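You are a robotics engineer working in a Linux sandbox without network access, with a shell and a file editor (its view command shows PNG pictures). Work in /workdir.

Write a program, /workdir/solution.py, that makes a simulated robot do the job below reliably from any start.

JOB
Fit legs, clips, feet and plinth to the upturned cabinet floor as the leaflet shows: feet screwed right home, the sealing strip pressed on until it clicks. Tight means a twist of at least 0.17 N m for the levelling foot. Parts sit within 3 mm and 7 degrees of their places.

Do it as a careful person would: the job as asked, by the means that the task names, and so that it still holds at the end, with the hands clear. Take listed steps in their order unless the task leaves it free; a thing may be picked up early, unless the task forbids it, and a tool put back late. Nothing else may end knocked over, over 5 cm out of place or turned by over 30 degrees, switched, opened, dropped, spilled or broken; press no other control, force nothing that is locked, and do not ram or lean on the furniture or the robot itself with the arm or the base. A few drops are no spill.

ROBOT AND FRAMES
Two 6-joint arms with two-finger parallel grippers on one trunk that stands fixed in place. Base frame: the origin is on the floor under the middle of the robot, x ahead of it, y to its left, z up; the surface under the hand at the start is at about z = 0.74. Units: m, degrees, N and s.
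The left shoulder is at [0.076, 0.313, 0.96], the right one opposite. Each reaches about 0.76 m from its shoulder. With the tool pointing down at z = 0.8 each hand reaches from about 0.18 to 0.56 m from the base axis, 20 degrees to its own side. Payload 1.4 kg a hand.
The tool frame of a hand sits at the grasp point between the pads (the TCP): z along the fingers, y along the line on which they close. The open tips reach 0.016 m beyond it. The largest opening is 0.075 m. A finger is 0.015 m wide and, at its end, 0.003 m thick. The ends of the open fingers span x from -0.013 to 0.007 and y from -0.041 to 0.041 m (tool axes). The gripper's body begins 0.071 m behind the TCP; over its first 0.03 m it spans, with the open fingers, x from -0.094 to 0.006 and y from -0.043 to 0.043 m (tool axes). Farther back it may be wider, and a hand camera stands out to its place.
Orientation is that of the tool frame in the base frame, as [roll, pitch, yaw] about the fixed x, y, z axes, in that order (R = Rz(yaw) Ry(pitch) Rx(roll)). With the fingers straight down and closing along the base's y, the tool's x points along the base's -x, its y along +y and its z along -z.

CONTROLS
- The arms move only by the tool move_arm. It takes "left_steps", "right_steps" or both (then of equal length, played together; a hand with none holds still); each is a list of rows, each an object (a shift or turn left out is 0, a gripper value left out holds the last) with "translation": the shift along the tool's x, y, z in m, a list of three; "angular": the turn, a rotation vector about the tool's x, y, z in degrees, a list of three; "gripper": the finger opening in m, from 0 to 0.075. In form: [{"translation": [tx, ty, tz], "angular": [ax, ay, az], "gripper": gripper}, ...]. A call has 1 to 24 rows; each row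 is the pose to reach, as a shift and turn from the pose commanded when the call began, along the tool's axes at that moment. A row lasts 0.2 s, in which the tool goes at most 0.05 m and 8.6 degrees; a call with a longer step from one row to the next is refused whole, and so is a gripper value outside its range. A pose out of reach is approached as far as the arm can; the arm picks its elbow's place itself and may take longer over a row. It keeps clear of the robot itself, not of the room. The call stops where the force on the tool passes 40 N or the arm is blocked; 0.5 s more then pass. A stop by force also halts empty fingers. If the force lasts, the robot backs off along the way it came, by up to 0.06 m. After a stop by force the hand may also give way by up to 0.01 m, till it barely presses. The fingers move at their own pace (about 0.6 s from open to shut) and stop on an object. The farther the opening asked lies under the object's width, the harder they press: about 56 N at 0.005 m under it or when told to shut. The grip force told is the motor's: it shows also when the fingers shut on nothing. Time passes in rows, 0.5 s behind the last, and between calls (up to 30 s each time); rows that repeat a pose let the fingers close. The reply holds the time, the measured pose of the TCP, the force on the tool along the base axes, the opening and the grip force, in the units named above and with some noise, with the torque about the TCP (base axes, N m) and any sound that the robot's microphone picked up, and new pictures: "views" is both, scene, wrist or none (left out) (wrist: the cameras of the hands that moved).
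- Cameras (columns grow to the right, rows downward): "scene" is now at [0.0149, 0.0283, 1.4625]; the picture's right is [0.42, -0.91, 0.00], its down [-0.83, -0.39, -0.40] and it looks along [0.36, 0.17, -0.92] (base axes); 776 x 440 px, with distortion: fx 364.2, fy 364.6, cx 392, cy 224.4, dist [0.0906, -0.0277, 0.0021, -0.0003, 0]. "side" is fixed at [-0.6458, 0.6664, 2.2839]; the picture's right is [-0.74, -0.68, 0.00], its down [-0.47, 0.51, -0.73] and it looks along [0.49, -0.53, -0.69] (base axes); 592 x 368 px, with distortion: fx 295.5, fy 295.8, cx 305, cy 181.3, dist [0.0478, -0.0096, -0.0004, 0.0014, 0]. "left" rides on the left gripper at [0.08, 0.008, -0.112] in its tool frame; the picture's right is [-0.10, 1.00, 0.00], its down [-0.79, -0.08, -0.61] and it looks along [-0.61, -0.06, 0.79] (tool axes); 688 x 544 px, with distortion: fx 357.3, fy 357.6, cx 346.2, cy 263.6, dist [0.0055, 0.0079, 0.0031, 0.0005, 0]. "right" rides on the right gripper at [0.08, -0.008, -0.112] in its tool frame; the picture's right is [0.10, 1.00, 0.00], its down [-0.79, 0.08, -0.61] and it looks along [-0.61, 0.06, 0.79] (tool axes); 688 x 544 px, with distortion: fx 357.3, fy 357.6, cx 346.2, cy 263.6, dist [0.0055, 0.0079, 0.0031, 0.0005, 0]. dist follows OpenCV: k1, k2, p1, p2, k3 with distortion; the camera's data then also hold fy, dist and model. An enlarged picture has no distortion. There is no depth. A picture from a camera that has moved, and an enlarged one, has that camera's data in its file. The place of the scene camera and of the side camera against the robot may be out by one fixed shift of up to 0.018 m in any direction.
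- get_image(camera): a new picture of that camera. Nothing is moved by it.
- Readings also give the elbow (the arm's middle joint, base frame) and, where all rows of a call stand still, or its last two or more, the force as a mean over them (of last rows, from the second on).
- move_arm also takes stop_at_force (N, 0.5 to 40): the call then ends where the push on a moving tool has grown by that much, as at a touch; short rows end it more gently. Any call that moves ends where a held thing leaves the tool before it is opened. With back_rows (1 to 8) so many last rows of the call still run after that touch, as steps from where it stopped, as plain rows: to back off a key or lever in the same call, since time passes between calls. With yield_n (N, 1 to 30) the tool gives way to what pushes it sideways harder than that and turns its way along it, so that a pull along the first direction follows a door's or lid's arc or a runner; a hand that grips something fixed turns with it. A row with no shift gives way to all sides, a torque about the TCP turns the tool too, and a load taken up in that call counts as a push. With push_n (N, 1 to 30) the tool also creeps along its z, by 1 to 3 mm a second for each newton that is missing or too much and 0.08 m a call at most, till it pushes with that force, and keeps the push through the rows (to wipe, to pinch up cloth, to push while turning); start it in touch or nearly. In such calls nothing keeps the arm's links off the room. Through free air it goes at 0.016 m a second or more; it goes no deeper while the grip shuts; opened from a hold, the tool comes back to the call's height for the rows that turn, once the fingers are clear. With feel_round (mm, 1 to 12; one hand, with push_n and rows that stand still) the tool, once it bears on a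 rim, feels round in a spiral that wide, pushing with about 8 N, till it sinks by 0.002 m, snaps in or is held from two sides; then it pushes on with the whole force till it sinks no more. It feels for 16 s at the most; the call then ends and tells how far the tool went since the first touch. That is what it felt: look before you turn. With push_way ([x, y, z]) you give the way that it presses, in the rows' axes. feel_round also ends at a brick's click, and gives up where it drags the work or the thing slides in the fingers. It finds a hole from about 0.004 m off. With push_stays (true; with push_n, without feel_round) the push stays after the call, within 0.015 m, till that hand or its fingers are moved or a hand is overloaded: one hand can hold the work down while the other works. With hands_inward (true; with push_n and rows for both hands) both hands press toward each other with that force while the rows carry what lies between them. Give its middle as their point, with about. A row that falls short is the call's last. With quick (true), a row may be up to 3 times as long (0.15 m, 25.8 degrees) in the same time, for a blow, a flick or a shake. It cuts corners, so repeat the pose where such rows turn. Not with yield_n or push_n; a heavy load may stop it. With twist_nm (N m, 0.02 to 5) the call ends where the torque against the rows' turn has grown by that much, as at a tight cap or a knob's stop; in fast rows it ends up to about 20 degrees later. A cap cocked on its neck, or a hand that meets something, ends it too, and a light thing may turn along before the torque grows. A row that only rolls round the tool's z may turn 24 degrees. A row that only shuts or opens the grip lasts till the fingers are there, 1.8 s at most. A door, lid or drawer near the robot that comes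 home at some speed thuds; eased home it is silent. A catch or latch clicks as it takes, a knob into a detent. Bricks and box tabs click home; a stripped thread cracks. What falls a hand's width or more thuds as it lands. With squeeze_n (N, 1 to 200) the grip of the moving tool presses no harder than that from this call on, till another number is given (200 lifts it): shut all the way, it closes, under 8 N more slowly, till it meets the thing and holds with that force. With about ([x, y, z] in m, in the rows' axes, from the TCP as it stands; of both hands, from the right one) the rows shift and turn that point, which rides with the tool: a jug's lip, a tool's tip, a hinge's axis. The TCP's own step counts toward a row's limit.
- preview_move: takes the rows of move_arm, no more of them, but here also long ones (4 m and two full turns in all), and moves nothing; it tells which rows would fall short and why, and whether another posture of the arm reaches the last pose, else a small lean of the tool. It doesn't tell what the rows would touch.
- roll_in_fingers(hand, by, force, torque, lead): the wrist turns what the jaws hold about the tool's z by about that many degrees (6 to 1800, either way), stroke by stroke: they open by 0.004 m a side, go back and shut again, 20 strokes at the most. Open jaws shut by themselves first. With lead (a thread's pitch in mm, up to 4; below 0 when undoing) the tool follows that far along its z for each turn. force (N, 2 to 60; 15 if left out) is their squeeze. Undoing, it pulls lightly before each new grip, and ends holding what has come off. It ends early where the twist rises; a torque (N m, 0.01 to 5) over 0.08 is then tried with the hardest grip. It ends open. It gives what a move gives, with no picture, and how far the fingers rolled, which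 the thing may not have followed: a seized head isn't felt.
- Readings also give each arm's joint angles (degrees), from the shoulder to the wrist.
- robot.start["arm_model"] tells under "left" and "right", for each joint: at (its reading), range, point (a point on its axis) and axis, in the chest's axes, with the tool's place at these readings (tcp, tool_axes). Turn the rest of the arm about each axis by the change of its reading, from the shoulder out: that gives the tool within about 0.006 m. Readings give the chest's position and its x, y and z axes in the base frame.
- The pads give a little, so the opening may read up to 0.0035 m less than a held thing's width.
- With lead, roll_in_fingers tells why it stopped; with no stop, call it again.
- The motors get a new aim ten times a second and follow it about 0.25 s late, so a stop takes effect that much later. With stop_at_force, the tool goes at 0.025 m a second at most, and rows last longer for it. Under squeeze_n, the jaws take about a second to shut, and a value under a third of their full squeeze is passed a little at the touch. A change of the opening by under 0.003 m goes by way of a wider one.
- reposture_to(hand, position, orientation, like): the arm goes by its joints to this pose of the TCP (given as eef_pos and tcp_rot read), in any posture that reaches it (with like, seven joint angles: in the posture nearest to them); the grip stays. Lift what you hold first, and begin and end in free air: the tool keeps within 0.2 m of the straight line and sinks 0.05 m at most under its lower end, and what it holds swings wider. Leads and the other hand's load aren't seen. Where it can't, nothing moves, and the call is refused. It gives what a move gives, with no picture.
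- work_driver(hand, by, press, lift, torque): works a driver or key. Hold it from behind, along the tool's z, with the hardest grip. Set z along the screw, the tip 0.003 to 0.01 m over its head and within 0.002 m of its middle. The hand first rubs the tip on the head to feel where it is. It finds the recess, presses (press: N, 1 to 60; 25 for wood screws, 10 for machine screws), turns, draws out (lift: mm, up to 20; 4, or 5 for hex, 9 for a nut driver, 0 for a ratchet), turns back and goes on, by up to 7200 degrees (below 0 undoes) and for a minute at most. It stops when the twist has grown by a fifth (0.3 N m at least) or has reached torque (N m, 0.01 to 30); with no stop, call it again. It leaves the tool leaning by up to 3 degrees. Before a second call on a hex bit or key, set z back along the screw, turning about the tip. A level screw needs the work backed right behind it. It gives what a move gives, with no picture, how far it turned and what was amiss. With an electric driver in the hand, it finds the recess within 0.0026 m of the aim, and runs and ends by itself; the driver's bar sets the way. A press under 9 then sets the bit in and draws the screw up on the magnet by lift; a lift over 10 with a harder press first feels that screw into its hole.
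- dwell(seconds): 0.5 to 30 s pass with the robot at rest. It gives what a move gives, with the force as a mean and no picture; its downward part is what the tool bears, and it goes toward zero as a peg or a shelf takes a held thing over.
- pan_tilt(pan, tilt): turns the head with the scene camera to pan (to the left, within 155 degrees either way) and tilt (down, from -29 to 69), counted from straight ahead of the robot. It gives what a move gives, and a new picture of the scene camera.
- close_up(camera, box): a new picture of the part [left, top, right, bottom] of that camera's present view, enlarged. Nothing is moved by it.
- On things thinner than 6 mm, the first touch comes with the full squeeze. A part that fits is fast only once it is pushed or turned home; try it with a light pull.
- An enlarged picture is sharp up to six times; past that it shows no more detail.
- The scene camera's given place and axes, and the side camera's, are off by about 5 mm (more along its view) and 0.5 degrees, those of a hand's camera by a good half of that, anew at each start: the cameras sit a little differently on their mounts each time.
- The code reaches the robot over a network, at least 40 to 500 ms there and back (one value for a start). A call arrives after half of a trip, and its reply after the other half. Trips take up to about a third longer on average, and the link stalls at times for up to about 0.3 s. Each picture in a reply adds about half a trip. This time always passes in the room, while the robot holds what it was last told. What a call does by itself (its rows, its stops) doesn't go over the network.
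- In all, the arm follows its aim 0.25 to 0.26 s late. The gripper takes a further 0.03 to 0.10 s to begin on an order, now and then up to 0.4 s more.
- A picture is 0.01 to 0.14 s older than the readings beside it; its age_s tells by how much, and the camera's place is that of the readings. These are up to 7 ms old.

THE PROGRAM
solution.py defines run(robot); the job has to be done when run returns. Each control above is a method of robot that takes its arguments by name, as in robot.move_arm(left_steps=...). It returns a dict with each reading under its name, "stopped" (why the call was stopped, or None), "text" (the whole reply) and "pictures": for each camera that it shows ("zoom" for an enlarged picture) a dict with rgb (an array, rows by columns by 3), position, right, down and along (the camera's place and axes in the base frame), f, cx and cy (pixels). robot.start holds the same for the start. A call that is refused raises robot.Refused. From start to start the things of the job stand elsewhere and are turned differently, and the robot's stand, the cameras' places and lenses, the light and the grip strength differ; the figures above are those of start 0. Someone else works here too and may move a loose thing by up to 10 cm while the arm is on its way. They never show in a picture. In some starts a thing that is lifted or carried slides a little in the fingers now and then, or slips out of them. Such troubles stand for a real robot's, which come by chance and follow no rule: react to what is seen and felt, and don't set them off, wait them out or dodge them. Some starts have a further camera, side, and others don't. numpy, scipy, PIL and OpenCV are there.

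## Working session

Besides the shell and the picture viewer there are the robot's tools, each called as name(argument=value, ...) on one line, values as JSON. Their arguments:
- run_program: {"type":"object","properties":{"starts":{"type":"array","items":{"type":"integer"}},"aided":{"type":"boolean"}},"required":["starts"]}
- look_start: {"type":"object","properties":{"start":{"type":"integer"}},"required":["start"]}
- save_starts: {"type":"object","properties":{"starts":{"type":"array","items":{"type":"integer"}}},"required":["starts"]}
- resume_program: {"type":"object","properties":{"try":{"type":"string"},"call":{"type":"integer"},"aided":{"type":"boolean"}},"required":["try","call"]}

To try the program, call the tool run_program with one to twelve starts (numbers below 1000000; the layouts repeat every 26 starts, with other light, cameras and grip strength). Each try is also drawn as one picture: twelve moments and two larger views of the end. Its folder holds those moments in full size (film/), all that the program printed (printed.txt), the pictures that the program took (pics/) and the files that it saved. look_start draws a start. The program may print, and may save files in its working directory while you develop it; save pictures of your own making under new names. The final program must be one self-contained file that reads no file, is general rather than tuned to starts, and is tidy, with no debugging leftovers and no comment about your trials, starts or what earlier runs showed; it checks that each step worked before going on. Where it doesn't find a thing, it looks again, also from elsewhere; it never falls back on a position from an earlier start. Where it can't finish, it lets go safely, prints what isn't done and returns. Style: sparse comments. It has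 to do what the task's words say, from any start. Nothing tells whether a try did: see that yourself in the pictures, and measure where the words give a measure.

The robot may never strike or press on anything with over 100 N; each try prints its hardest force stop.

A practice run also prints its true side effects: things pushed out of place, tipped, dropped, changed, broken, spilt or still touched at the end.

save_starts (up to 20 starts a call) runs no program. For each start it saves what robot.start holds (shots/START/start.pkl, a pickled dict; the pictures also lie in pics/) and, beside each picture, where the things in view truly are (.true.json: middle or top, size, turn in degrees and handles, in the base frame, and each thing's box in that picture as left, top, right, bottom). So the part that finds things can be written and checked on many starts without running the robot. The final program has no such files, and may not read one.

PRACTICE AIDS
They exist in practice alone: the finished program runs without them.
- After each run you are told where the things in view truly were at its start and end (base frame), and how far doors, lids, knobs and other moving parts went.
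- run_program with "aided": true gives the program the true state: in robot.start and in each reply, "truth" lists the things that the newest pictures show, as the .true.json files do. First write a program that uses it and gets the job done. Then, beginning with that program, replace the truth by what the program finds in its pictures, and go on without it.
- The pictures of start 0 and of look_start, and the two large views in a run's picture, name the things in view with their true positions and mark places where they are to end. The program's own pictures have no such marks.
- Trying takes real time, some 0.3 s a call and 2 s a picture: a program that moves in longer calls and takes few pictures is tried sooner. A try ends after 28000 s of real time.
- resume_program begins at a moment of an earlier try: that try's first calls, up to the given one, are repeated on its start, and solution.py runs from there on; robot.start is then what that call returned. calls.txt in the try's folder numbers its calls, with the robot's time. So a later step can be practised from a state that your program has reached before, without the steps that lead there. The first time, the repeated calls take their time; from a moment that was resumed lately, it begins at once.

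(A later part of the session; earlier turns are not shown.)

```bash
cd /workdir; cat src/world.py
```

```text
# ---------------------------------------------------------------- the table and the things on it

PARK = {'left': pose(rz(75) @ ry(180), (0.12, 0.58, 1.0)), 'right': pose(rz(-10) @ ry(135), (0.29, -0.34, 1.19))}


class World:
    """What is known of the table and the things on it, and the looking that keeps it true."""

    def __init__(self, robot):
        self.robot = robot
        self.arms = {hand: Arm(robot, hand) for hand in SIDE}
        self.arms['left'].partner, self.arms['right'].partner = self.arms['right'], self.arms['left']
        self.slab, self.table, self.walls = (Frame(np.eye(4), None, SLAB) for _ in range(3))
        self.extent = np.zeros((0, 2))
        self.spread_table(np.array([[0.1, -0.6], [1.1, 0.95]]))
        self.floor = self.head = self.whole = None
        self.anchors, self.fixtures, self.parts, self.studies = [], [], [], []

    @property
    def bodies(self):
        return [self.table, self.slab] + self.anchors + self.fixtures + self.parts

    @property
    def laden(self):
        return next((arm for arm in self.arms.values() if arm.load is not None), None)

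    def without(self, *bodies):
        return [body for body in self.bodies if body not in bodies]

    def loose(self, shape=None):
        return [part for part in self.parts if part.parent is None and shape in (None, part.shape)]

    def neighbours(self, part, within):
        spots = apply(part.pose, surface(part.shape))
        return [other for other in self.loose() if other is not part and Solids([other]).distance(spots, 1.0).min() < within]

    def missing(self, shape):
        return COUNT[shape] - sum(part.shape is shape for part in self.parts)

    def terrain(self, *without, mover=None, extra=()):
        """The obstacles; for an arm that is about to move, the other arm is one of them."""
        standing = self.without(self.table, self.slab, *without, *(arm.load for arm in self.arms.values()))
        overhead = [self.slab, self.walls]
        if mover is not None:
            other = mover.partner
            overhead += other.bodies + [other.load] * (other.load is not None)
        return Terrain([*standing, *extra], overhead)

    def spread_table(self, corners):
        (x0, y0), (x1, y1) = corners / MM
        top = TABLE_Z / MM
        self.table.shape = block_shape(TABLE, ((x0 + 5, x1 - 5), (y0 + 5, y1 - 5), (top - 30, top)))
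        self.walls.shape = block_shape(UNKNOWN, ((-200, 900), (y1 + 32, y1 + 300), (0, 1600)),
                                       ((-200, 900), (y0 - 300, y0 - 110), (0, 1600)))

    def measure_table(self, study):
        blue = (study.odds[TABLE] > study.odds[:ROBOT].max(0) + 2).astype(np.uint8)
        row, column = np.nonzero(cv2.morphologyEx(blue, cv2.MORPH_OPEN, np.ones((5, 5))))
        spots, eye = study.view.ground(2 * np.column_stack([column, row]), TABLE_Z)[:, :2], study.view.frame.pose[:3, 3]
        sharp = np.linalg.norm(spots - eye[:2], axis=1) < 1.6 * (eye[2] - TABLE_Z)
        if sharp.sum() > 500:
            spots = np.concatenate([self.extent, np.percentile(spots[sharp], (0.05, 99.95), 0)])
            self.extent = np.array([spots.min(0), spots.max(0)])
            self.spread_table(self.extent)

    def travel(self, arm, T, grip=None, extra=(), **options):
        if arm.adrift:
            arm.anchor()
        terrain = self.terrain(mover=arm, extra=extra)
        path, depth = find_path(arm, arm.solve(T), terrain, arm.load, max(arm.width, grip or 0))
        LOG('travel', arm.hand, T[:3, 3], len(path), 'cut %.1f' % (depth * 1e3))  #D
        if depth > 0.012:
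            raise Trouble(f'no clear way for the {arm.hand} arm')
        arm.trim[:] = 0
        aims = arm.aims(path)
        arm.send(aims + aims[-1:] * 2, grip, 1.0 if arm.load is None else 0.65, **options)

    def park(self, arm):
        if arm.load is None and gap(arm.pose, PARK[arm.hand])[0] > 0.06:
            self.travel(arm, PARK[arm.hand], OPEN)

    def still(self, view):
        """The view, and the arms in it, fixed as they stand now."""
        view.frame = Frame(view.frame.pose)
        view.hiders = [Frame(body.pose, None, body.shape) for arm in self.arms.values() for body in arm.bodies]
        view.hiders.append(Frame(self.slab.pose, None, SLAB_SHADE))
        return view

    def look(self, arm, again=True):
        """Takes a picture with a hand's camera, and corrects the arm and the floor's place by it."""
        if arm.picture is None:
            arm.send([arm.sent], views='wrist')
        arm.expect_camera()
        view, camera, arm.picture = View(arm.picture, arm.camera), arm.camera, None
        view.hiders = [body for each in self.arms.values() for body in each.bodies]
        free = [camera] + self.anchors
        for anchor in self.anchors:
            anchor.expect(anchor.spread + level(0.03, 0.1))
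        expected = [(frame.local, frame.spread) for frame in free]
        for width in (1, 2.5, 4):
            spread = (3 * camera.spread + spreads(0.5, 2)) * width
            search(view, trace([view], self.anchors, self.bodies), camera, spread, int(400 * width))
            traced = fit([view], self.anchors, self.bodies, free, (5, 3, 2), 400)
            (share, count), (floor_share, floor_count) = support(traced), support(traced, self.floor)
            LOG('look', arm.hand, 'sup %.2f %d floor %.2f %d' % (share, count, floor_share, floor_count), 'cam', tw(camera.prior, camera.local), 'floor', tw(self.floor.prior, self.floor.local)[2:5])  #D
            astray = floor_count > 50 and floor_share < 0.55
            if count >= 40 and share > 0.55 and not astray:
                arm.learn()
                break
            for frame, (local, spread) in zip(free, expected):
                frame.local, frame.spread = local, spread
        else:
            if again and count >= 40:
                return self.look(arm, False)
            if astray and abs(apply(inv(self.floor.pose), arm.pose[:3, 3])[:2]).max() < 0.15:
                SHOT(view, traced, 'astray')  #D
                raise Trouble('the cabinet floor is not where it was')
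        self.slab.local = blend(*(each.base for each in self.arms.values()), 0.5)
        view.traced = traced  #D
        return self.still(view)

    def find_floor(self, whole):
        turns = range(0, 360, 5) if self.floor is None else heading(self.floor.pose[:3, 0]) + np.arange(-45, 46, 3)
        return match_plan(plan_view(whole, TABLE_Z + 0.016), FLOOR, turns, TONES * EMPHASIS, cv2.TM_CCOEFF_NORMED)

    def find_boards(self, whole):
        tone = plan_view(whole, TABLE_Z + 0.012) / EMPHASIS
        x, y = ((self.floor.pose[:2, 3] - PLAN_CORNER) / PLAN_CELL).astype(int)
        around = tone[max(x - 40, 0):x + 60, max(y - 130, 0):y + 130].reshape(-1, 3)
        odds = likelihoods(tone - np.median(around[around[:, 1] < np.percentile(around[:, 1], 35)], 0) + TONES[TABLE])
        wood = np.subtract(*np.clip(odds[[WOOD, TABLE]] - odds.max(0) + 1.5, 0, 1)).astype(np.float32)
        paint = np.where(np.arange(len(TONES)) == WOOD, 1, -1)
        for side in (1, -1):
            shape, half = board_shape(side), wood * ((np.arange(PLAN_SIZE[1]) - y) * side > 0)
            yield Frame(match_plan(half, shape, range(-130, -49, 3), paint, cv2.TM_CCORR), None, shape)

    def enlarged(self, whole):
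        """A sharp view of the work area from the head."""
        corners = list(itertools.product((-0.25, 0.3), (-0.6, 0.62), (0, 0.06)))
        pixels = whole.project(self.floor.pose[:3, 3] + corners)[0]
        low, high = np.maximum(pixels.min(0), 0), np.minimum(pixels.max(0), whole.size - 1)
        size = whole.size * max((high - low) / 1.9 / whole.size)
        tiles = []
        for corner in itertools.product((0, 1), (0, 1)):
            first = np.clip(low + np.array(corner) * (high - low - size), 0, whole.size - size - 1)
            box = [int(edge) for edge in (*first, *(first + size))]
            tiles.append(self.robot.close_up(camera='scene', box=box)['pictures']['zoom'])
        return mosaic(whole, tiles, self.head)

    def overview(self):
        """Looks from the head, finds the floor and the boards, and returns the picture's study."""
        first = self.head is None
        if first:
            picture = self.robot.pan_tilt(pan=15, tilt=62)['pictures']['scene']
            self.head = Frame(camera_pose(picture))
            self.head.expect(spreads(0.5, 12))
        else:
            picture = self.robot.get_image(camera='scene')['pictures']['scene']
            self.head.expect(self.head.spread + spreads(0.02, 0.2))
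        whole = self.whole = View(picture, self.head)
        if first:
            self.floor = Frame(self.find_floor(whole), None, FLOOR)
            self.anchors = [self.floor, *self.find_boards(whole)]
        view = self.still(self.enlarged(whole))
        view.frame, known = self.head, [(frame, frame.local) for frame in [self.head] + self.anchors]
        for attempt in range(3):
            for anchor in self.anchors:
                anchor.expect(level(3, 8))
                search(view, trace([view], [anchor], self.bodies), anchor, anchor.spread)
                anchor.expect()
            traced = fit([view], self.anchors, self.bodies, [self.head] + self.anchors, (12, 6, 3, 2), 400)
            LOG('overview', ['%.2f %d' % support(traced, a) for a in self.anchors], self.floor.pose[:3, 3], heading(self.floor.pose[:3, 0]))  #D
            if support(traced, self.floor)[0] > 0.65:
                return Study(self.still(view), self.bodies)
            self.floor.local = self.find_floor(whole)
        for frame, local in known:
            frame.local = local
        if first:
            self.floor = self.head = None
        raise Trouble('the cabinet floor was not found')

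    def search_parts(self, shapes):
        for shape in shapes:
            for study in self.studies:
                study.explain(self.bodies)
            if self.missing(shape):
                self.parts += detect(shape, self.missing(shape), self.studies, self.bodies, self.terrain())

    def scan(self, arm, points, worth):
        """Looks at the worthiest of these points with a hand's camera, from high enough for all that may stand there."""
        cover = [Frame(np.eye(4), None, block_shape(UNKNOWN, ((0, 1100), (-600, 1000), (740, 858))))]
        for _, T in viewpoints(arm, points, worth, 0.36, self.terrain(mover=arm, extra=cover), Solids(self.bodies))[:1]:
            self.travel(arm, T, OPEN, cover if arm.pose[2, 3] > 0.88 else [], views='wrist')
            self.studies.append(Study(self.look(arm), self.bodies))
            self.measure_table(self.studies[-1])

    def survey(self):
        """Finds where everything is: from the head, and with the hands' cameras as long as parts are missing."""
        for arm in self.arms.values():
            self.park(arm)
        first, self.studies = not self.parts, []
        self.studies = [study := self.overview()]
        if first:
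            self.measure_table(study)
            self.fixtures = []
            study.explain(self.bodies)
            self.fixtures = [Frame(sheet.pose, None, LEAFLET_STAND)
                             for sheet in detect(LEAFLET, 1, [study], self.bodies, self.terrain())]
        self.parts = [part for part in self.parts if self.is_there(part, study)]
        self.search_parts([PLINTH] if first else COUNT)
        x, y = np.meshgrid(np.arange(-0.24, 0.27, 0.03), np.arange(-0.54, 0.6, 0.03))
        offsets = np.column_stack([x.ravel(), y.ravel(), np.full(x.size, 0.03)])
        points = self.floor.pose[:3, 3] + offsets
        in_front = self.terrain().height(points) < TABLE_Z + 0.13
        for attempt in range(3):
            if not first and not any(map(self.missing, COUNT)):
                break
            for arm in (self.arms['right'], self.arms['left']):
                if first:
                    self.scan(arm, points, (abs(offsets) < 0.15).all(1) * 1.0)
                for _ in range(2):
                    worth = 0.25 ** sum(study.shows(points) for study in self.studies)
                    self.scan(arm, points, worth * in_front * (offsets[:, 1] * SIDE[arm.hand] < 0.05))
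                self.park(arm)
            if first:
                self.parts, first = [], False
            self.search_parts(COUNT)
        self.studies = []
        REPORT(self)  #D

    def is_there(self, part, study):
        """False where a picture should show a part and does not."""
        study.explain(self.without(part))
        evidence, area = study.judge(part)
        share, count = support(matched([study.view], part, self.bodies, 3), within=2.5)
        LOG('there', NAME[part.shape], part.middle, '%.2f %.0f' % (evidence / (area + 1e-9), area * 1e6), '%.2f %d' % (share, count)) if evidence < 0.3 * area else 0  #D
        return area < 0.015 * part.shape.radius or evidence > 0 or count > 12 and share > (0.7 if part.parent is None else 0.5)

    def close_up(self, part):
        """A sharp view of a part and the floor from the head, set by the floor."""
        corners = [apply(body.pose, body.shape.corners) for body in (part, self.floor)]
        pixels, size = self.whole.project(np.concatenate(corners))[0], self.whole.size
        box = np.clip([pixels.min(0) - 6, pixels.max(0) + 6], 0, size - 1).astype(int).ravel().tolist()
        view = self.still(View(self.robot.close_up(camera='scene', box=box)['pictures']['zoom'], self.head))
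        view.frame.expect(spreads(0.15, 2))
        traced = fit([view], [self.floor], self.bodies, [view.frame], (8, 4, 2), 400)
        share, slack = support(traced)[0], 60 * (part.middle[2] - 0.9)
        if slack > 0:
            search(view, trace([view], [part], self.bodies), view.frame, spreads(0.01, slack))
        LOG('close up', '%.2f %d' % support(traced), tw(view.frame.prior, view.frame.local))  #D
        view.traced = traced  #D
        return [view] if share > 0.6 else []

    def views_of(self, arm, part):
        return [self.look(arm)] + (self.close_up(part) if part.shape.radius > 0.1 else [])

    def refit(self, views, part, spread):
        """Fits a part to fresh views, starting within a spread of where it is. Returns how well that went."""
        search(views[0], trace(views[:1], [part], self.bodies), part, spread)
        traced = fit(views, [part], self.bodies, [part], (6, 4, 2.5, 2))
        if part.shape in (PLINTH, STRIP) and edge_score(traced) > 0:
            traced = slide(views, part, self.bodies)
        share, count = support(traced, within=1.6)
        if count < 12:
            share = 0.6 + edge_score(traced) / (sum(len(edges.trust) for edges in traced) + 1)
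        LOG('refit', NAME[part.shape], '%.2f %d score %.0f' % (share, count, edge_score(traced)), tw(part.prior, part.local), 'sd', np.sqrt(np.diag(part.spread)) * [57, 57, 57, 1e3, 1e3, 1e3])  #D
        for view in views: SHOT(view, traced, 'refit')  #D
        return share, edge_score(traced)

    def clearness(self, arm, part, T):
        """How many clear edge points of a part the hand's camera would see with the tool at T."""
        arm.camera.local, arm.lens.hiders = T @ inv(arm.tool.local), [arm.tool, *arm.fingers, Frame(self.slab.pose, None, SLAB_SHADE)]
        count = support(trace([arm.lens], [part], self.bodies))[1]
        arm.place_hand()
        return count

    def check_load(self, arm, doubtful=False):
        """Measures how the part lies in the hand. False where the pictures do not show it there."""
        part = arm.load
        views, results, middle = self.views_of(arm, part), [], apply(inv(arm.grasp), part.shape.middle)
        starts = [(arm.grasp, part.local, 2), (arm.grasp, part.local, 12)]
        others = [other.pose for other in lookalikes(part)]
        others += [shifted(part.pose, -slide * way_out(arm.pose)) for slide in (0.012, 0.024, 0.036)]
        starts += [(inv(T) @ arm.pose, inv(arm.pose) @ T, 4) for T in others]
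        for grasp, local, width in starts:
            arm.hold(part, grasp)
            part.local = local
            share, score = self.refit(views, part, part.spread * width)
            results.append((score - (4 + 0.1 * abs(score)) * bool(results), share, grasp, part.local))
            if results[0][1] > 0.75 and not doubtful:
                break
        _, share, grasp, local = max(results, key=lambda result: result[0])
        if share < 0.45:
            grasp, local = starts[0][:2]
        distance, turn = gap(grasp, inv(local))
        if np.linalg.norm(apply(local, part.shape.middle) - middle) > 0.016:
            arm.mishaps += 2
        arm.hold(part, grasp if distance < 0.006 and turn < 10 else inv(local))
        part.local = local
        return share >= 0.45

    def examine(self, arm, part, studies):
        """Finds a loose part again in a new close picture, together with the earlier ones if it has not moved."""
        shape, bodies, terrain = part.shape, self.without(part), self.terrain(part)
        study = Study(self.look(arm), bodies)
        if study.judge(part)[1] < 0.008 * shape.radius:
            LOG('examine: hidden')  #D
            return 0.0
        guesses = [Frame(part.pose, None, shape)]
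        if shape.radius < 0.1 or not studies:
            guesses += study.guesses(shape, study.view.project(part.middle)[0], terrain)
        studies.append(study)
        found, quality = best_guess(guesses, study, studies, bodies, terrain)
        evidence, area = study.judge(found)
        LOG('examine', NAME[shape], 'q %.2f ev %.2f' % (quality, evidence / (area + 1e-9)), 'moved', (found.middle - part.middle) * 1e3, '%.0f deg' % turn_between(shape, found.pose, part.pose), TRUTH(found))  #D
        traced = matched([study.view], found, bodies + [found], 2)
        share, count = support(traced, within=1.8)
        SHOT(study.view, traced, 'examine')  #D
        if (quality < 0.9 or evidence < 0.1 * area) and (share < 0.8 or count < 50):
            del studies[:-1]
            found = next(iter(detect(shape, 1, studies, bodies, terrain)), None)
            if found is None:
                self.parts.remove(part)
                raise Trouble(f'the {NAME[shape]} is not where it was')
        part.local = min((found.local @ same for same in SAME[shape]), key=lambda T: gap(T, part.local)[1])
        return quality

    def visit(self, arm, part):
        """Looks at a loose part from one side or several, until its pose is sure. Returns the pictures' studies."""
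        studies, solids = [], Solids(self.without(part, self.slab) + [Frame(self.slab.pose, None, SLAB_SHADE)])
        self.park(arm.partner)
        for attempt in range(3):
            points = apply(part.pose, surface(part.shape))
            options = viewpoints(arm, points, np.ones(len(points)), 0.15 + part.shape.radius, self.terrain(mover=arm), solids)
            if options:
                _, T = max(options[:20], key=lambda option: option[0] * self.clearness(arm, part, option[1]))
                self.travel(arm, T, OPEN, views='wrist')
                quality = self.examine(arm, part, studies)
                if quality > 1.5 and (len(studies) > 1 or part.pose[2, 2] > 0.995):
                    break
        return studies
```

```bash
cd /workdir; cat src/vision.py; cat exp/lib.py; cat exp/harness.py
```

```text
# ---------------------------------------------------------------- fitting shapes to pictures

# For each material, lit and shaded: log brightness, warmth and hue against white, then their spreads.
LOOKS = np.array([
    [[-1.15, -0.012, 0.008, 0.42, 0.022, 0.016], [-1.85, 0.05, 0.005, 0.33, 0.065, 0.035]],
    [[0.00, -0.03, 0.000, 0.15, 0.035, 0.018], [-0.60, 0.00, 0.000, 0.40, 0.040, 0.018]],
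    [[-0.60, -0.28, -0.010, 0.15, 0.030, 0.020], [-1.50, -0.26, 0.000, 0.25, 0.050, 0.030]],
    [[-0.48, 0.215, -0.064, 0.14, 0.028, 0.016], [-1.05, 0.24, -0.058, 0.35, 0.055, 0.020]],
    [[-0.85, 0.24, -0.003, 0.28, 0.040, 0.017], [-1.15, 0.35, -0.030, 0.22, 0.030, 0.018]],
    [[-0.65, 0.45, -0.010, 0.17, 0.070, 0.045], [-1.45, 0.59, -0.020, 0.33, 0.100, 0.060]],
    [[-0.45, 0.00, 0.000, 0.19, 0.018, 0.012], [-1.05, 0.07, -0.005, 0.28, 0.065, 0.018]],
    [[-0.17, -0.012, -0.004, 0.13, 0.018, 0.012], [-0.55, 0.03, -0.003, 0.25, 0.040, 0.014]],
    [[-0.70, 0.03, 0.000, 0.25, 0.035, 0.015], [-1.30, 0.06, 0.000, 0.28, 0.045, 0.020]],
    [[-1.30, 0.00, 0.000, 0.50, 0.050, 0.030], [-1.30, 0.00, 0.000, 0.50, 0.050, 0.030]],
    [[-0.82, -0.16, -0.030, 0.16, 0.020, 0.015], [-1.45, -0.15, -0.025, 0.35, 0.040, 0.025]],
    [[-0.80, 0.00, 0.000, 0.90, 0.300, 0.100], [-0.80, 0.00, 0.000, 0.90, 0.300, 0.100]]], np.float32)
TONES = LOOKS[:, 0, :3]
EMPHASIS, SHADE = np.array([1.0, 3.4, 3.0], np.float32), np.array([0.6, 0, 0])
DICE = np.random.default_rng(0)


def tones(rgb):
    log = np.log(np.maximum(rgb, 0) + np.float32(14))
    return log @ np.array([[1 / 3, 0.5, 0.77], [1 / 3, 0, -1.41], [1 / 3, -0.5, 0.64]], np.float32)


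def likelihoods(tone):
    """The log likelihood of each material at each pixel of a white-balanced picture."""
    planes = np.ascontiguousarray(np.moveaxis(tone, -1, 0))

    def likelihood(look):
        miss = sum(((plane - mean) / spread) ** 2 for plane, mean, spread in zip(planes, look, look[3:]))
        return -np.log(look[3:]).sum() - 5.5 * np.log1p(miss / 8)

    return np.stack([np.maximum(likelihood(lit), likelihood(shaded)) for lit, shaded in LOOKS])


def camera_pose(picture):
    u, _, v = np.linalg.svd(np.stack([picture['right'], picture['down'], picture['along']], 1))
    return pose(u @ v, picture['position'])


class View:
    """An undistorted picture taken by the camera whose pose is the given frame."""

    def __init__(self, picture, frame):
        self.frame = frame
        self.f = np.array([picture['f'], picture.get('fy', picture['f'])], float)
        self.c = np.array([picture['cx'], picture['cy']], float) - 0.5
        self.rgb = np.ascontiguousarray(picture['rgb'])
        self.size = np.array(self.rgb.shape[1::-1])
        if 'dist' in picture:
            K = np.array([[self.f[0], 0, self.c[0]], [0, self.f[1], self.c[1]], [0, 0, 1]])
            grid = cv2.initUndistortRectifyMap(K, np.array(picture['dist'], float), None, K,
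                                               tuple(self.size), cv2.CV_32FC1)
            self.rgb = cv2.remap(self.rgb, *grid, cv2.INTER_CUBIC, borderMode=cv2.BORDER_REPLICATE)
        self.smooth = cv2.GaussianBlur(self.rgb.astype(np.float32), (0, 0), 0.6)
        self.tones, self.hiders = {2: cv2.pyrDown(tones(self.smooth))}, []
        for blur in (4, 8):
            self.tones[blur] = cv2.pyrDown(self.tones[blur // 2])

    def tone(self, pixels, blur):
        return (tones(lookup(self.smooth, pixels)) if blur == 1 else lookup(self.tones[blur], pixels / blur)) * EMPHASIS

    def project(self, points):
        q = apply(inv(self.frame.pose), points)
        return q[..., :2] / np.maximum(q[..., 2:], 0.01) * self.f + self.c, q[..., 2]

    def rays(self, pixels):
        q = (np.asarray(pixels, float) - self.c) / self.f
        return unit(np.concatenate([q, np.ones_like(q[..., :1])], -1) @ self.frame.pose[:3, :3].T)

    def ground(self, pixels, z):
        eye, rays = self.frame.pose[:3, 3], self.rays(pixels)
        return eye + rays * (z - eye[2]) / np.minimum(rays[..., 2:], -1e-3)

    def inside(self, pixels, margin=3):
        return ((pixels > margin) & (pixels < self.size - 1 - margin)).all(-1)

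    def sees(self, body):
        q = apply(inv(self.frame.pose), body.middle)
        return (abs(q[:2] - (self.size / 2 - self.c) / self.f * q[2])
                < self.size / 2 / self.f * q[2] + 1.6 * body.shape.radius).all()


def lookup(image, pixels):
    flat = pixels.reshape(len(pixels), -1, 2).astype(np.float32)
    out = cv2.remap(image, flat, None, cv2.INTER_LINEAR, borderMode=cv2.BORDER_REPLICATE)
    return out.reshape(pixels.shape[:-1] + image.shape[2:])


def render(view, bodies, stride, box=None):
    """Inverse depth and material of the bodies at every stride-th pixel of a box of the view."""
    low, high = (np.zeros(2, int), (view.size - 1) // stride + 1) if box is None else box
    u, v = (((np.arange(low[i], high[i]) * stride - view.c[i]) / view.f[i]).astype(np.float32) for i in (0, 1))
    near, label = np.zeros((len(v), len(u)), np.float32), np.full((len(v), len(u)), UNKNOWN, np.uint8)
    to_camera = inv(view.frame.pose)
    for body in bodies:
        T = to_camera @ body.pose
        for planes, (material, corners) in zip(body.shape.planes @ inv(T), body.shape.solids):
            q = apply(T, corners)
            if q[:, 2].max() < 0.01:
                continue
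            spots = (q[:, :2] / np.maximum(q[:, 2:], 1e-4) * view.f + view.c) / stride - low
            (a, b), (c, d) = np.clip([spots.min(0), spots.max(0) + 1], 0, high - low).astype(int)
            planes = planes[planes[:, :3].any(1)]
            front = planes[:, 3] > 0
            if a < c and b < d and front.any():
                k = (-planes[:, :3] / (planes[:, 3:] + 1e-12)).astype(np.float32)[:, :, None, None]
                w = (k[:, 0] * u[a:c] + k[:, 2]) + k[:, 1] * v[b:d, None]
                enter = w[front].min(0)
                hit = enter > np.maximum(w[~front].max(0, initial=0), near[b:d, a:c])
                near[b:d, a:c][hit], label[b:d, a:c][hit] = enter[hit], material
    return near, label


def agreement(seen, change):
    """How well a change of tone seen across an edge bears out the expected one, from 0 to 1."""
    size = np.sqrt(np.einsum('...i,...i', change, change)) + 1e-6
    along = np.einsum('...i,...i', seen, change) / size
    cosine = along / (np.sqrt(np.einsum('...i,...i', seen, seen)) + 1e-6)
    return np.clip(along / np.minimum(0.45 * size, 0.5), 0, 1) * np.clip(cosine / 0.6, 0, 1)


class Edges:
    """The edge points of a body that a view should show, and the change of tone across each."""

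    def __init__(self, view, body, bodies, solids, most=260):
        self.view, self.body = view, body
        T, eye = body.pose, view.frame.pose[:3, 3]
        lines = body.shape.edges(apply(inv(T), eye))
        points = apply(T, lines[:, :3])
        pixels, depth = view.project(points)
        along = view.project(points + MM * lines[:, 3:] @ T[:3, :3].T)[0] - pixels
        keep = np.flatnonzero(view.inside(pixels) & (depth > 0.04)
                              & (np.linalg.norm(along, axis=1) > 0.25 * MM * view.f[0] / np.maximum(depth, 0.01)))
        keep = keep[np.linspace(0, len(keep) - 1, min(len(keep), 3 * most)).astype(int)]
        normal = unit(along[keep] @ np.array([[0.0, 1], [-1, 0]]))
        span = np.maximum(1.0, 0.45 * MM * view.f[0] / depth[keep])[:, None]
        rays = view.rays(np.concatenate([pixels[keep] - span * normal, pixels[keep] + span * normal]))
        far, solid, face = (a.reshape(2, len(keep), *a.shape[1:]) for a in solids.cast(eye, rays))
        hits = eye + rays.reshape(2, -1, 3) * far[..., None]
        own = ((solids.owner[solid] == bodies.index(body))
               & (abs(((hits - points[keep]) * face).sum(-1)) < 0.6 * MM)
               & (np.linalg.norm(hits - points[keep], axis=-1) < 0.012))
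        behind = far > np.linalg.norm(points[keep] - eye, axis=1) - 0.002
        material = solids.materials[solid]
        tone = TONES[material] + SHADE * (np.maximum(face[..., 2:], 0) - 1)
        change = (tone[1] - tone[0]) * EMPHASIS
        strong = (np.linalg.norm(change, axis=1) > 0.35) & (material != UNKNOWN).all(0) & (material[0] != material[1])
        crease = ((face[0] * face[1]).sum(1) < 0.8) | (abs(far[0] - far[1]) > 0.02)
        good = np.flatnonzero(own.any(0) & (own | behind).all(0) & (strong | crease))
        good = good[np.linspace(0, len(good) - 1, min(len(good), most)).astype(int)]
        self.local, self.normal = lines[keep[good], :3], normal[good]
        self.changes, self.strong, self.materials = change[None, good], strong[good], material[:, good]
        self.clear = self.strong
        if body.parent is not None and body.parent.shape is HAND:
            # A held part may lie in the hand's deep shade, and show against anything in the room.
            shade = (own[0, good, None] * 1.0 - own[1, good, None]) * [1.0, 0, 0]
            self.changes = np.concatenate([self.changes, self.changes + shade])
            self.clear = self.strong | (self.materials == UNKNOWN).any(0)
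        self.found, self.trust = pixels[keep[good]], np.zeros(len(good))

    def pixels(self):
        return self.view.project(apply(self.body.pose, self.local))[0]

    def match(self, radius):
        """Finds the picture's edge near each point, within radius pixels."""
        if not len(self.local):
            return
        steps = np.arange(-math.ceil(radius) - 3, math.ceil(radius) + 4.0)
        middle = self.pixels()
        track = middle[:, None] + steps[None, :, None] * self.normal[:, None]
        side = 1.2 * (self.normal @ np.array([[0.0, 1], [-1, 0]]))[:, None]
        profile = sum(lookup(self.view.smooth, track + k * side) for k in (-1, 0, 1)) / 3
        slope = np.linalg.norm(profile[:, 4:-2] - profile[:, 2:-4], axis=-1)
        before = np.linalg.norm(profile[:, 3:-3] - profile[:, 1:-5], axis=-1)
        after = np.linalg.norm(profile[:, 5:-1] - profile[:, 3:-3], axis=-1)
        tone = tones(profile) * EMPHASIS
        seen = tone[:, 5:-1] - tone[:, 1:-5]
        plain = 0.5 * np.clip((np.linalg.norm(seen, axis=-1) - 0.06) / 0.2, 0, 1)
        alike = (self.materials[0] == self.materials[1])[:, None]
        plain = np.where(alike & (np.linalg.norm(seen[..., 1:], axis=-1) > 0.25 + 0.5 * abs(seen[..., 0])), 0, plain)
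        score = np.where(self.strong[:, None], agreement(seen, self.changes[:, :, None]).max(0), plain)
        score = score * ((slope >= before) & (slope > after) & (slope > 4)) * self.view.inside(track[:, 3:-3], 2)
        best = (score * np.exp(-0.7 * (steps[3:-3] / radius) ** 2)).argmax(1)
        pick = np.arange(len(best)), best
        fine = 0.5 * (before[pick] - after[pick]) / (before[pick] + after[pick] - 2 * slope[pick] - 1e-6)
        self.found = middle + (steps[3:-3][best] + np.clip(fine, -0.5, 0.5))[:, None] * self.normal
        self.trust = score[pick]

    def misses(self):
        return ((self.found - self.pixels()) * self.normal).sum(1)

    def rows(self, free):
        """How each point moves across its edge with the free frames."""
        C = self.view.frame.pose
        points = apply(self.body.pose, self.local)
        q = apply(inv(C), points)
        n = self.normal * self.view.f / q[:, 2:]
        pull = np.concatenate([n, -(n * q[:, :2]).sum(1, keepdims=True) / q[:, 2:]], 1) @ C[:3, :3].T
        J = np.zeros((len(points), 6 * len(free)))
        for i, frame in enumerate(free):
            sign = int(self.body.rides(frame)) - int(self.view.frame.rides(frame))
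            if sign:
                T = frame.pose
                J[:, 6 * i:6 * i + 3] = sign * np.cross(points - T[:3, 3], pull) @ T[:3, :3]
                J[:, 6 * i + 3:6 * i + 6] = sign * pull @ T[:3, :3]
        return J


def trace(views, targets, bodies, most=260):
    traced = []
    for view in views:
        solids = Solids(bodies + view.hiders)
        traced += [Edges(view, body, bodies, solids, most) for body in targets if view.sees(body)]
    return [edges for edges in traced if len(edges.local)]


def fit(views, targets, bodies, free, radii=(8, 4, 2.5, 2), most=260):
    """Moves the free frames till the targets' edges lie on those of the pictures."""
    for radius in radii:
        traced = trace(views, targets, bodies, most)
        for edges in traced:
            edges.match(radius)
        for width in (0.6, 0.4, 0.3):
            H, b = np.zeros((6 * len(free),) * 2), np.zeros(6 * len(free))
            for edges in traced:
                miss, J = edges.misses(), edges.rows(free)
                w = edges.trust / (1 + (miss / (width * radius)) ** 2) ** 2 / max(1.0, 0.4 * radius) ** 2
                H += J.T @ (J * w[:, None])
                b += J.T @ (w * miss)
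            for i, frame in enumerate(free):
                own = slice(6 * i, 6 * i + 6)
                H[own, own] += frame.weight
                b[own] += frame.weight @ twist(frame.local, frame.prior)
            for frame, step in zip(free, np.linalg.solve(H, b).reshape(-1, 6)):
                frame.local = twisted(frame.local, step)
    spread = np.linalg.inv(H)
    for i, frame in enumerate(free):
        frame.spread = spread[6 * i:6 * i + 6, 6 * i:6 * i + 6]
    return traced


def support(traced, body=None, within=1.3):
    """The share of the clear edge points that the pictures bear out, and their number."""
    hits = [(edges.trust * (abs(edges.misses()) < within))[edges.clear] > 0.3
            for edges in traced if body is None or edges.body is body]
    hits = np.concatenate(hits) if hits else np.zeros(0)
    return hits.sum() / max(len(hits), 1), len(hits)


def poses_of(twists):
    T = np.tile(np.eye(4), (len(twists), 1, 1))
    T[:, :3, :3], T[:, :3, 3] = Rotation.from_rotvec(twists[:, :3]).as_matrix(), twists[:, 3:]
    return T


def search(view, traced, frame, spread, count=500):
    """Moves a body, or the camera, to the pose within this spread that the picture bears out best."""
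    if sum(edges.clear.sum() for edges in traced) < 8:
        return
    parts = [(apply(e.body.pose, e.local), e.normal, e.changes.swapaxes(0, 1), e.strong, e.clear) for e in traced]
    points, normal, changes, strong, clear = (np.concatenate(part) for part in zip(*parts))
    some = np.flatnonzero(clear)[np.linspace(0, clear.sum() - 1, min(clear.sum(), 130)).astype(int)]
    points, normal, changes, strong = points[some], normal[some], changes[some].astype(np.float32), strong[some]
    beside = points + view.project(points)[1][:, None] / view.f[0] * (normal @ view.frame.pose[:3, :2].T)
    local = apply(inv(frame.pose), np.concatenate([points, beside])).astype(np.float32)
    seen_from, root = inv(view.frame.pose) @ frame.pose, np.linalg.cholesky(spread)
    best, width, blur = np.zeros((1, 6)), 1.0, 9
    while blur > 1:
        draws = best[np.arange(count) % len(best)] + width * DICE.normal(size=(count, 6))
        draws[:len(best)] = best
        q = carried((seen_from @ poses_of(draws @ root.T)).astype(np.float32), local)
        spots, across = np.split(q[..., :2] / np.maximum(q[..., 2:], 0.01) * view.f.astype(np.float32)
                                 + view.c.astype(np.float32), 2, 1)
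        if width == 1:
            scatter = np.median(spots.std(0).max(-1))
        blur = 2 ** int(np.clip(np.log2(width * scatter / 2.5 + 1e-6), 0, 3))
        across = (across - spots) * (0.5 + blur)
        seen = view.tone(spots + across, blur) - view.tone(spots - across, blur)
        score = agreement(seen, changes.swapaxes(0, 1)[:, None]).max(0)
        score[:, ~strong] = np.minimum(np.linalg.norm(seen[:, ~strong], axis=-1), 0.7)
        score = (score * view.inside(spots)).mean(1) - 0.004 * (draws ** 2).sum(1)
        best = draws[np.argsort(-score)[:count // 25]]
        blur, width = 9 if width * scatter > 2.5 else 1, width * 0.5
    step = poses_of(best[:1] @ root.T)[0]
    frame.local = frame.local @ (inv(step) if frame is view.frame else step)
import os,sys
os.environ['OMP_NUM_THREADS']=os.environ['OPENBLAS_NUM_THREADS']='1'
for f in ['src/geo.py','src/shape.py','src/vision.py','src/parts.py','src/arm.py','src/plan.py','src/find.py','src/world.py','src/job.py','exp/dev.py','exp/harness.py']:
    if os.path.exists('/workdir/'+f): exec(compile(open('/workdir/'+f).read(),'/workdir/'+f,'exec'))
import pickle,time,glob,json
def load(run,pics=True):
    f=open(f'/workdir/runs/{run}/log.pkl','rb'); L=[]
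    while True:
        try: e=pickle.load(f)
        except (EOFError,pickle.UnpicklingError): break
        L+=e if isinstance(e,list) else [e]
    if pics:
        for e in L: unpack(e)
    return L
def unpack(e):
    for p in e['pictures'].values():
        if 'jpg' in p and 'rgb' not in p: p['rgb']=cv2.imdecode(p['jpg'],1)[...,::-1].copy()
    return e
def tile(ims,cols,name='a',w=None):
    if w: ims=[cv2.resize(i,(w,int(i.shape[0]*w/i.shape[1])),interpolation=cv2.INTER_AREA) for i in ims]
    h=max(i.shape[0] for i in ims); w=max(i.shape[1] for i in ims)
    S=np.zeros((h*((len(ims)+cols-1)//cols),w*cols,3),np.uint8)
    for k,i in enumerate(ims): S[(k//cols)*h:(k//cols)*h+i.shape[0],(k%cols)*w:(k%cols)*w+i.shape[1]]=i
    cv2.imwrite('/workdir/out/'+name+'.png',S[...,::-1])
def at_call(run,n):
    """job restored from the last checkpoint before call n, and the log"""
    L=load(run,False); cps=[p for p in sorted(glob.glob(f'/workdir/runs/{run}/cp*.pkl')) if int(p[-8:-4])<=n]
    class R: pass
    r=R(); r.n=int(cps[-1][-8:-4]); r.last=L[r.n]; r.truth=[]; r.floor=None; r.Refused=KeyError
    job=restore(r,cps[-1]); DEV.robot=r; DEV.shots=False; DEV.world=job.world
    for h,a in job.world.arms.items():
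        if not hasattr(a,'lens'): a.lens=View(unpack(L[0])['pictures'][h],a.camera)
    return job,L,r
def feed(job,L,r,n):
    """plays the logged arm readings up to call n; returns the arm that moved last"""
    arm=None
    while r.n<n:
        r.n+=1; e=L[r.n]
        if 't' in e: r.last=e
        if e.get('truth') and e['pictures']: r.truth=e['truth']; r.floor=next((t for t in e['truth'] if t['name']=='cabinet floor'),r.floor)
        for h,a in job.world.arms.items():
            if h+'_steps' in e['kw']:
                st=e['kw'][h+'_steps'][-1]; a.sent=inverse(h,twisted(chain(h,a.sent)[0],np.r_[np.radians(st['angular']),st['translation']]))[0]; a.goal=a.sent
                a.read(unpack(e) if r.n==n else {**e,'pictures':{}}); arm=a
                if e['stopped']: a.sent=a.goal=a.g
            if e['call']=='reposture_to' and e['kw']['hand']==h: a.sent=a.goal=inverse(h,pose(Rotation.from_euler('xyz',e['kw']['orientation'],degrees=True).as_matrix(),e['kw']['position']))[0]
    return arm

import os
# ======== dev hooks
class DEV: robot = None; n = 0; shots = True; t0 = time.process_time(); truth = []
TRUE_NAMES = {LEG: 'cabinet leg', CLIP: 'plinth clip', FOOT: 'levelling foot', PLINTH: 'plinth', STRIP: 'sealing strip', FLOOR: 'cabinet floor'}
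def LOG(*a):
    r = DEV.robot
    print('[%d %.0f]' % (r.n, r.last.get('t', 0)) if r is not None else '', *a, flush=True)
def SHOT(view, traced, tag):
    if DEV.robot is None or not DEV.shots: return
    DEV.n += 1; cv2.imwrite('d%03d_c%d_%s.jpg' % (DEV.n, DEV.robot.n, tag), draw(view, list(traced or []) + list(getattr(view, 'traced', [])))[..., ::-1], [cv2.IMWRITE_JPEG_QUALITY, 85])
def HEARD(arm): return [l for l in arm.reply['text'].split('\n') if not l.startswith(('t:', 'left', 'right', 'chest', 'head', 'truth'))and len(l) < 200] or ''
def TRUTH(part):
    r = DEV.robot
    if r is None: return ''
    T = [t for t in r.truth if t['name'] == TRUE_NAMES[part.shape]]
    if not T: return 'truth: none'
    t = min(T, key=lambda t: np.linalg.norm(np.array(t['centre']) - part.middle))
    f = r.floor; w = DEV.world.floor
    d = np.array(t['centre']) - part.middle if f is None else apply(w.pose @ inv(truth_pose(f, FLOOR)), t['centre']) - part.middle
    return 'truth: d %s tilt %.0f/%.0f' % ((d * 1e3).round(0), t['tilt'], angle(part.pose[:3, 2], UP))
def REPORT(world):
    LOG('REPORT cpu %.0f' % (time.process_time() - DEV.t0), 'extent', world.extent.ravel(), 'missing', {NAME[s]: world.missing(s) for s in COUNT if world.missing(s)})
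    for p in world.loose(): LOG('   ', NAME[p.shape], p.middle, TRUTH(p))
def DEBUG(*a): pass
def KNOWN(robot): return dict(robot=robot, LEG=LEG, CLIP=CLIP, FOOT=FOOT, PLINTH=PLINTH, STRIP=STRIP, FLOOR=FLOOR, HAND=HAND, SLAB=SLAB, LEAFLET_STAND=LEAFLET_STAND)
CLASSES = ('Frame', 'Arm', 'Shape', 'World', 'Slot', 'Job', 'Planner', 'View', 'Grasps')
def CHECKPOINT(job):
    r = DEV.robot
    if r is None or not DEV.shots: return
    known = {id(v): k for k, v in KNOWN(r).items()}
    for a in job.world.arms.values(): a.reply = {**a.reply, 'pictures': {}}
    for w in [job.world.whole] + [a.lens for a in job.world.arms.values()]: w.rgb = w.smooth = w.tones = None
    with open('cp%04d.pkl' % r.n, 'wb') as f:
        P = pickle.Pickler(f)
        P.persistent_id = lambda o: known.get(id(o)) or (('class', o.__name__) if isinstance(o, type) and o.__name__ in CLASSES else None)
        P.dump(job)
def restore(robot, path):
    U = pickle.Unpickler(open(path, 'rb')); K = {**KNOWN(robot), 'grasps': None}
    U.persistent_load = lambda k: globals()[k[1]] if isinstance(k, tuple) else K[k]
    job = U.load(); A = job.world.arms
    for a in A.values():
        for f, side in zip(a.fingers, (-1, 1)): f.shape = finger_shape(side)
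        for f, b in zip(a.links, LINKS): f.shape = block_shape(ROBOT, *b)
    if not hasattr(A['left'], 'partner'):
        A['left'].partner, A['right'].partner = A['right'], A['left']; A['left'].mishaps = A['right'].mishaps = 0
        job.world.spread_table(job.world.extent); job.world.slab.shape = SLAB
        for s in job.slots:
            n = Slot(job.world, s.shape, s.seat); s.stages, s.step, s.way_in, s.free_turn, s.clicked = n.stages, n.step, n.way_in, FREE_TURN, False
    return job
def ONTROUBLE(job):
    e = sys.exc_info()[1]; tb = traceback.extract_tb(e.__traceback__)
    LOG('TROUBLE', e, '<-', ' '.join('%s:%d' % (f.name, f.lineno) for f in tb[1:]))
PATIENCE = 7
def run(robot):
    import contextlib, resource, json
    robot = DEV.robot = Logged(robot)
    with open('out.txt', 'w') as f, contextlib.redirect_stdout(f):
        try:
            if robot.start['t'] > 1:
                path = open('/workdir/resume.txt').read().strip(); job = restore(robot, path); robot.n = int(path[-8:-4])
            else: job = Job(robot)
            DEV.world = job.world; job.run()
        except Exception: traceback.print_exc(file=f)
        LOG('END cpu %.0f mem %d' % (time.process_time() - DEV.t0, resource.getrusage(0).ru_maxrss // 1024))
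    L = open('out.txt').read().split('\n')
    print('\n'.join([l.split('<-')[0][:90] for l in L if 'TROUBLE' in l][:6] + L[-3:]))
class Enough(Exception): pass
def ONLY(shapes):
    def advance(s):
        for sl in s.slots: sl.done = sl.shape not in shapes
        _advance(s)
    def insert(s, arm, slot, same):
        s.world.travel(arm, slot.pose @ at(*slot.way_in[0]) @ at(z=20) @ same @ inv(arm.load.local), views='wrist'); s.world.check_load(arm, True)
        LOG('READY', TRUTH(arm.load)); raise Enough()
    _advance = Job.advance; Job.advance = advance; Job.insert = insert
if os.path.exists('/workdir/only.txt') and os.getcwd().startswith('/workdir/runs'): ONLY([PLINTH])
```

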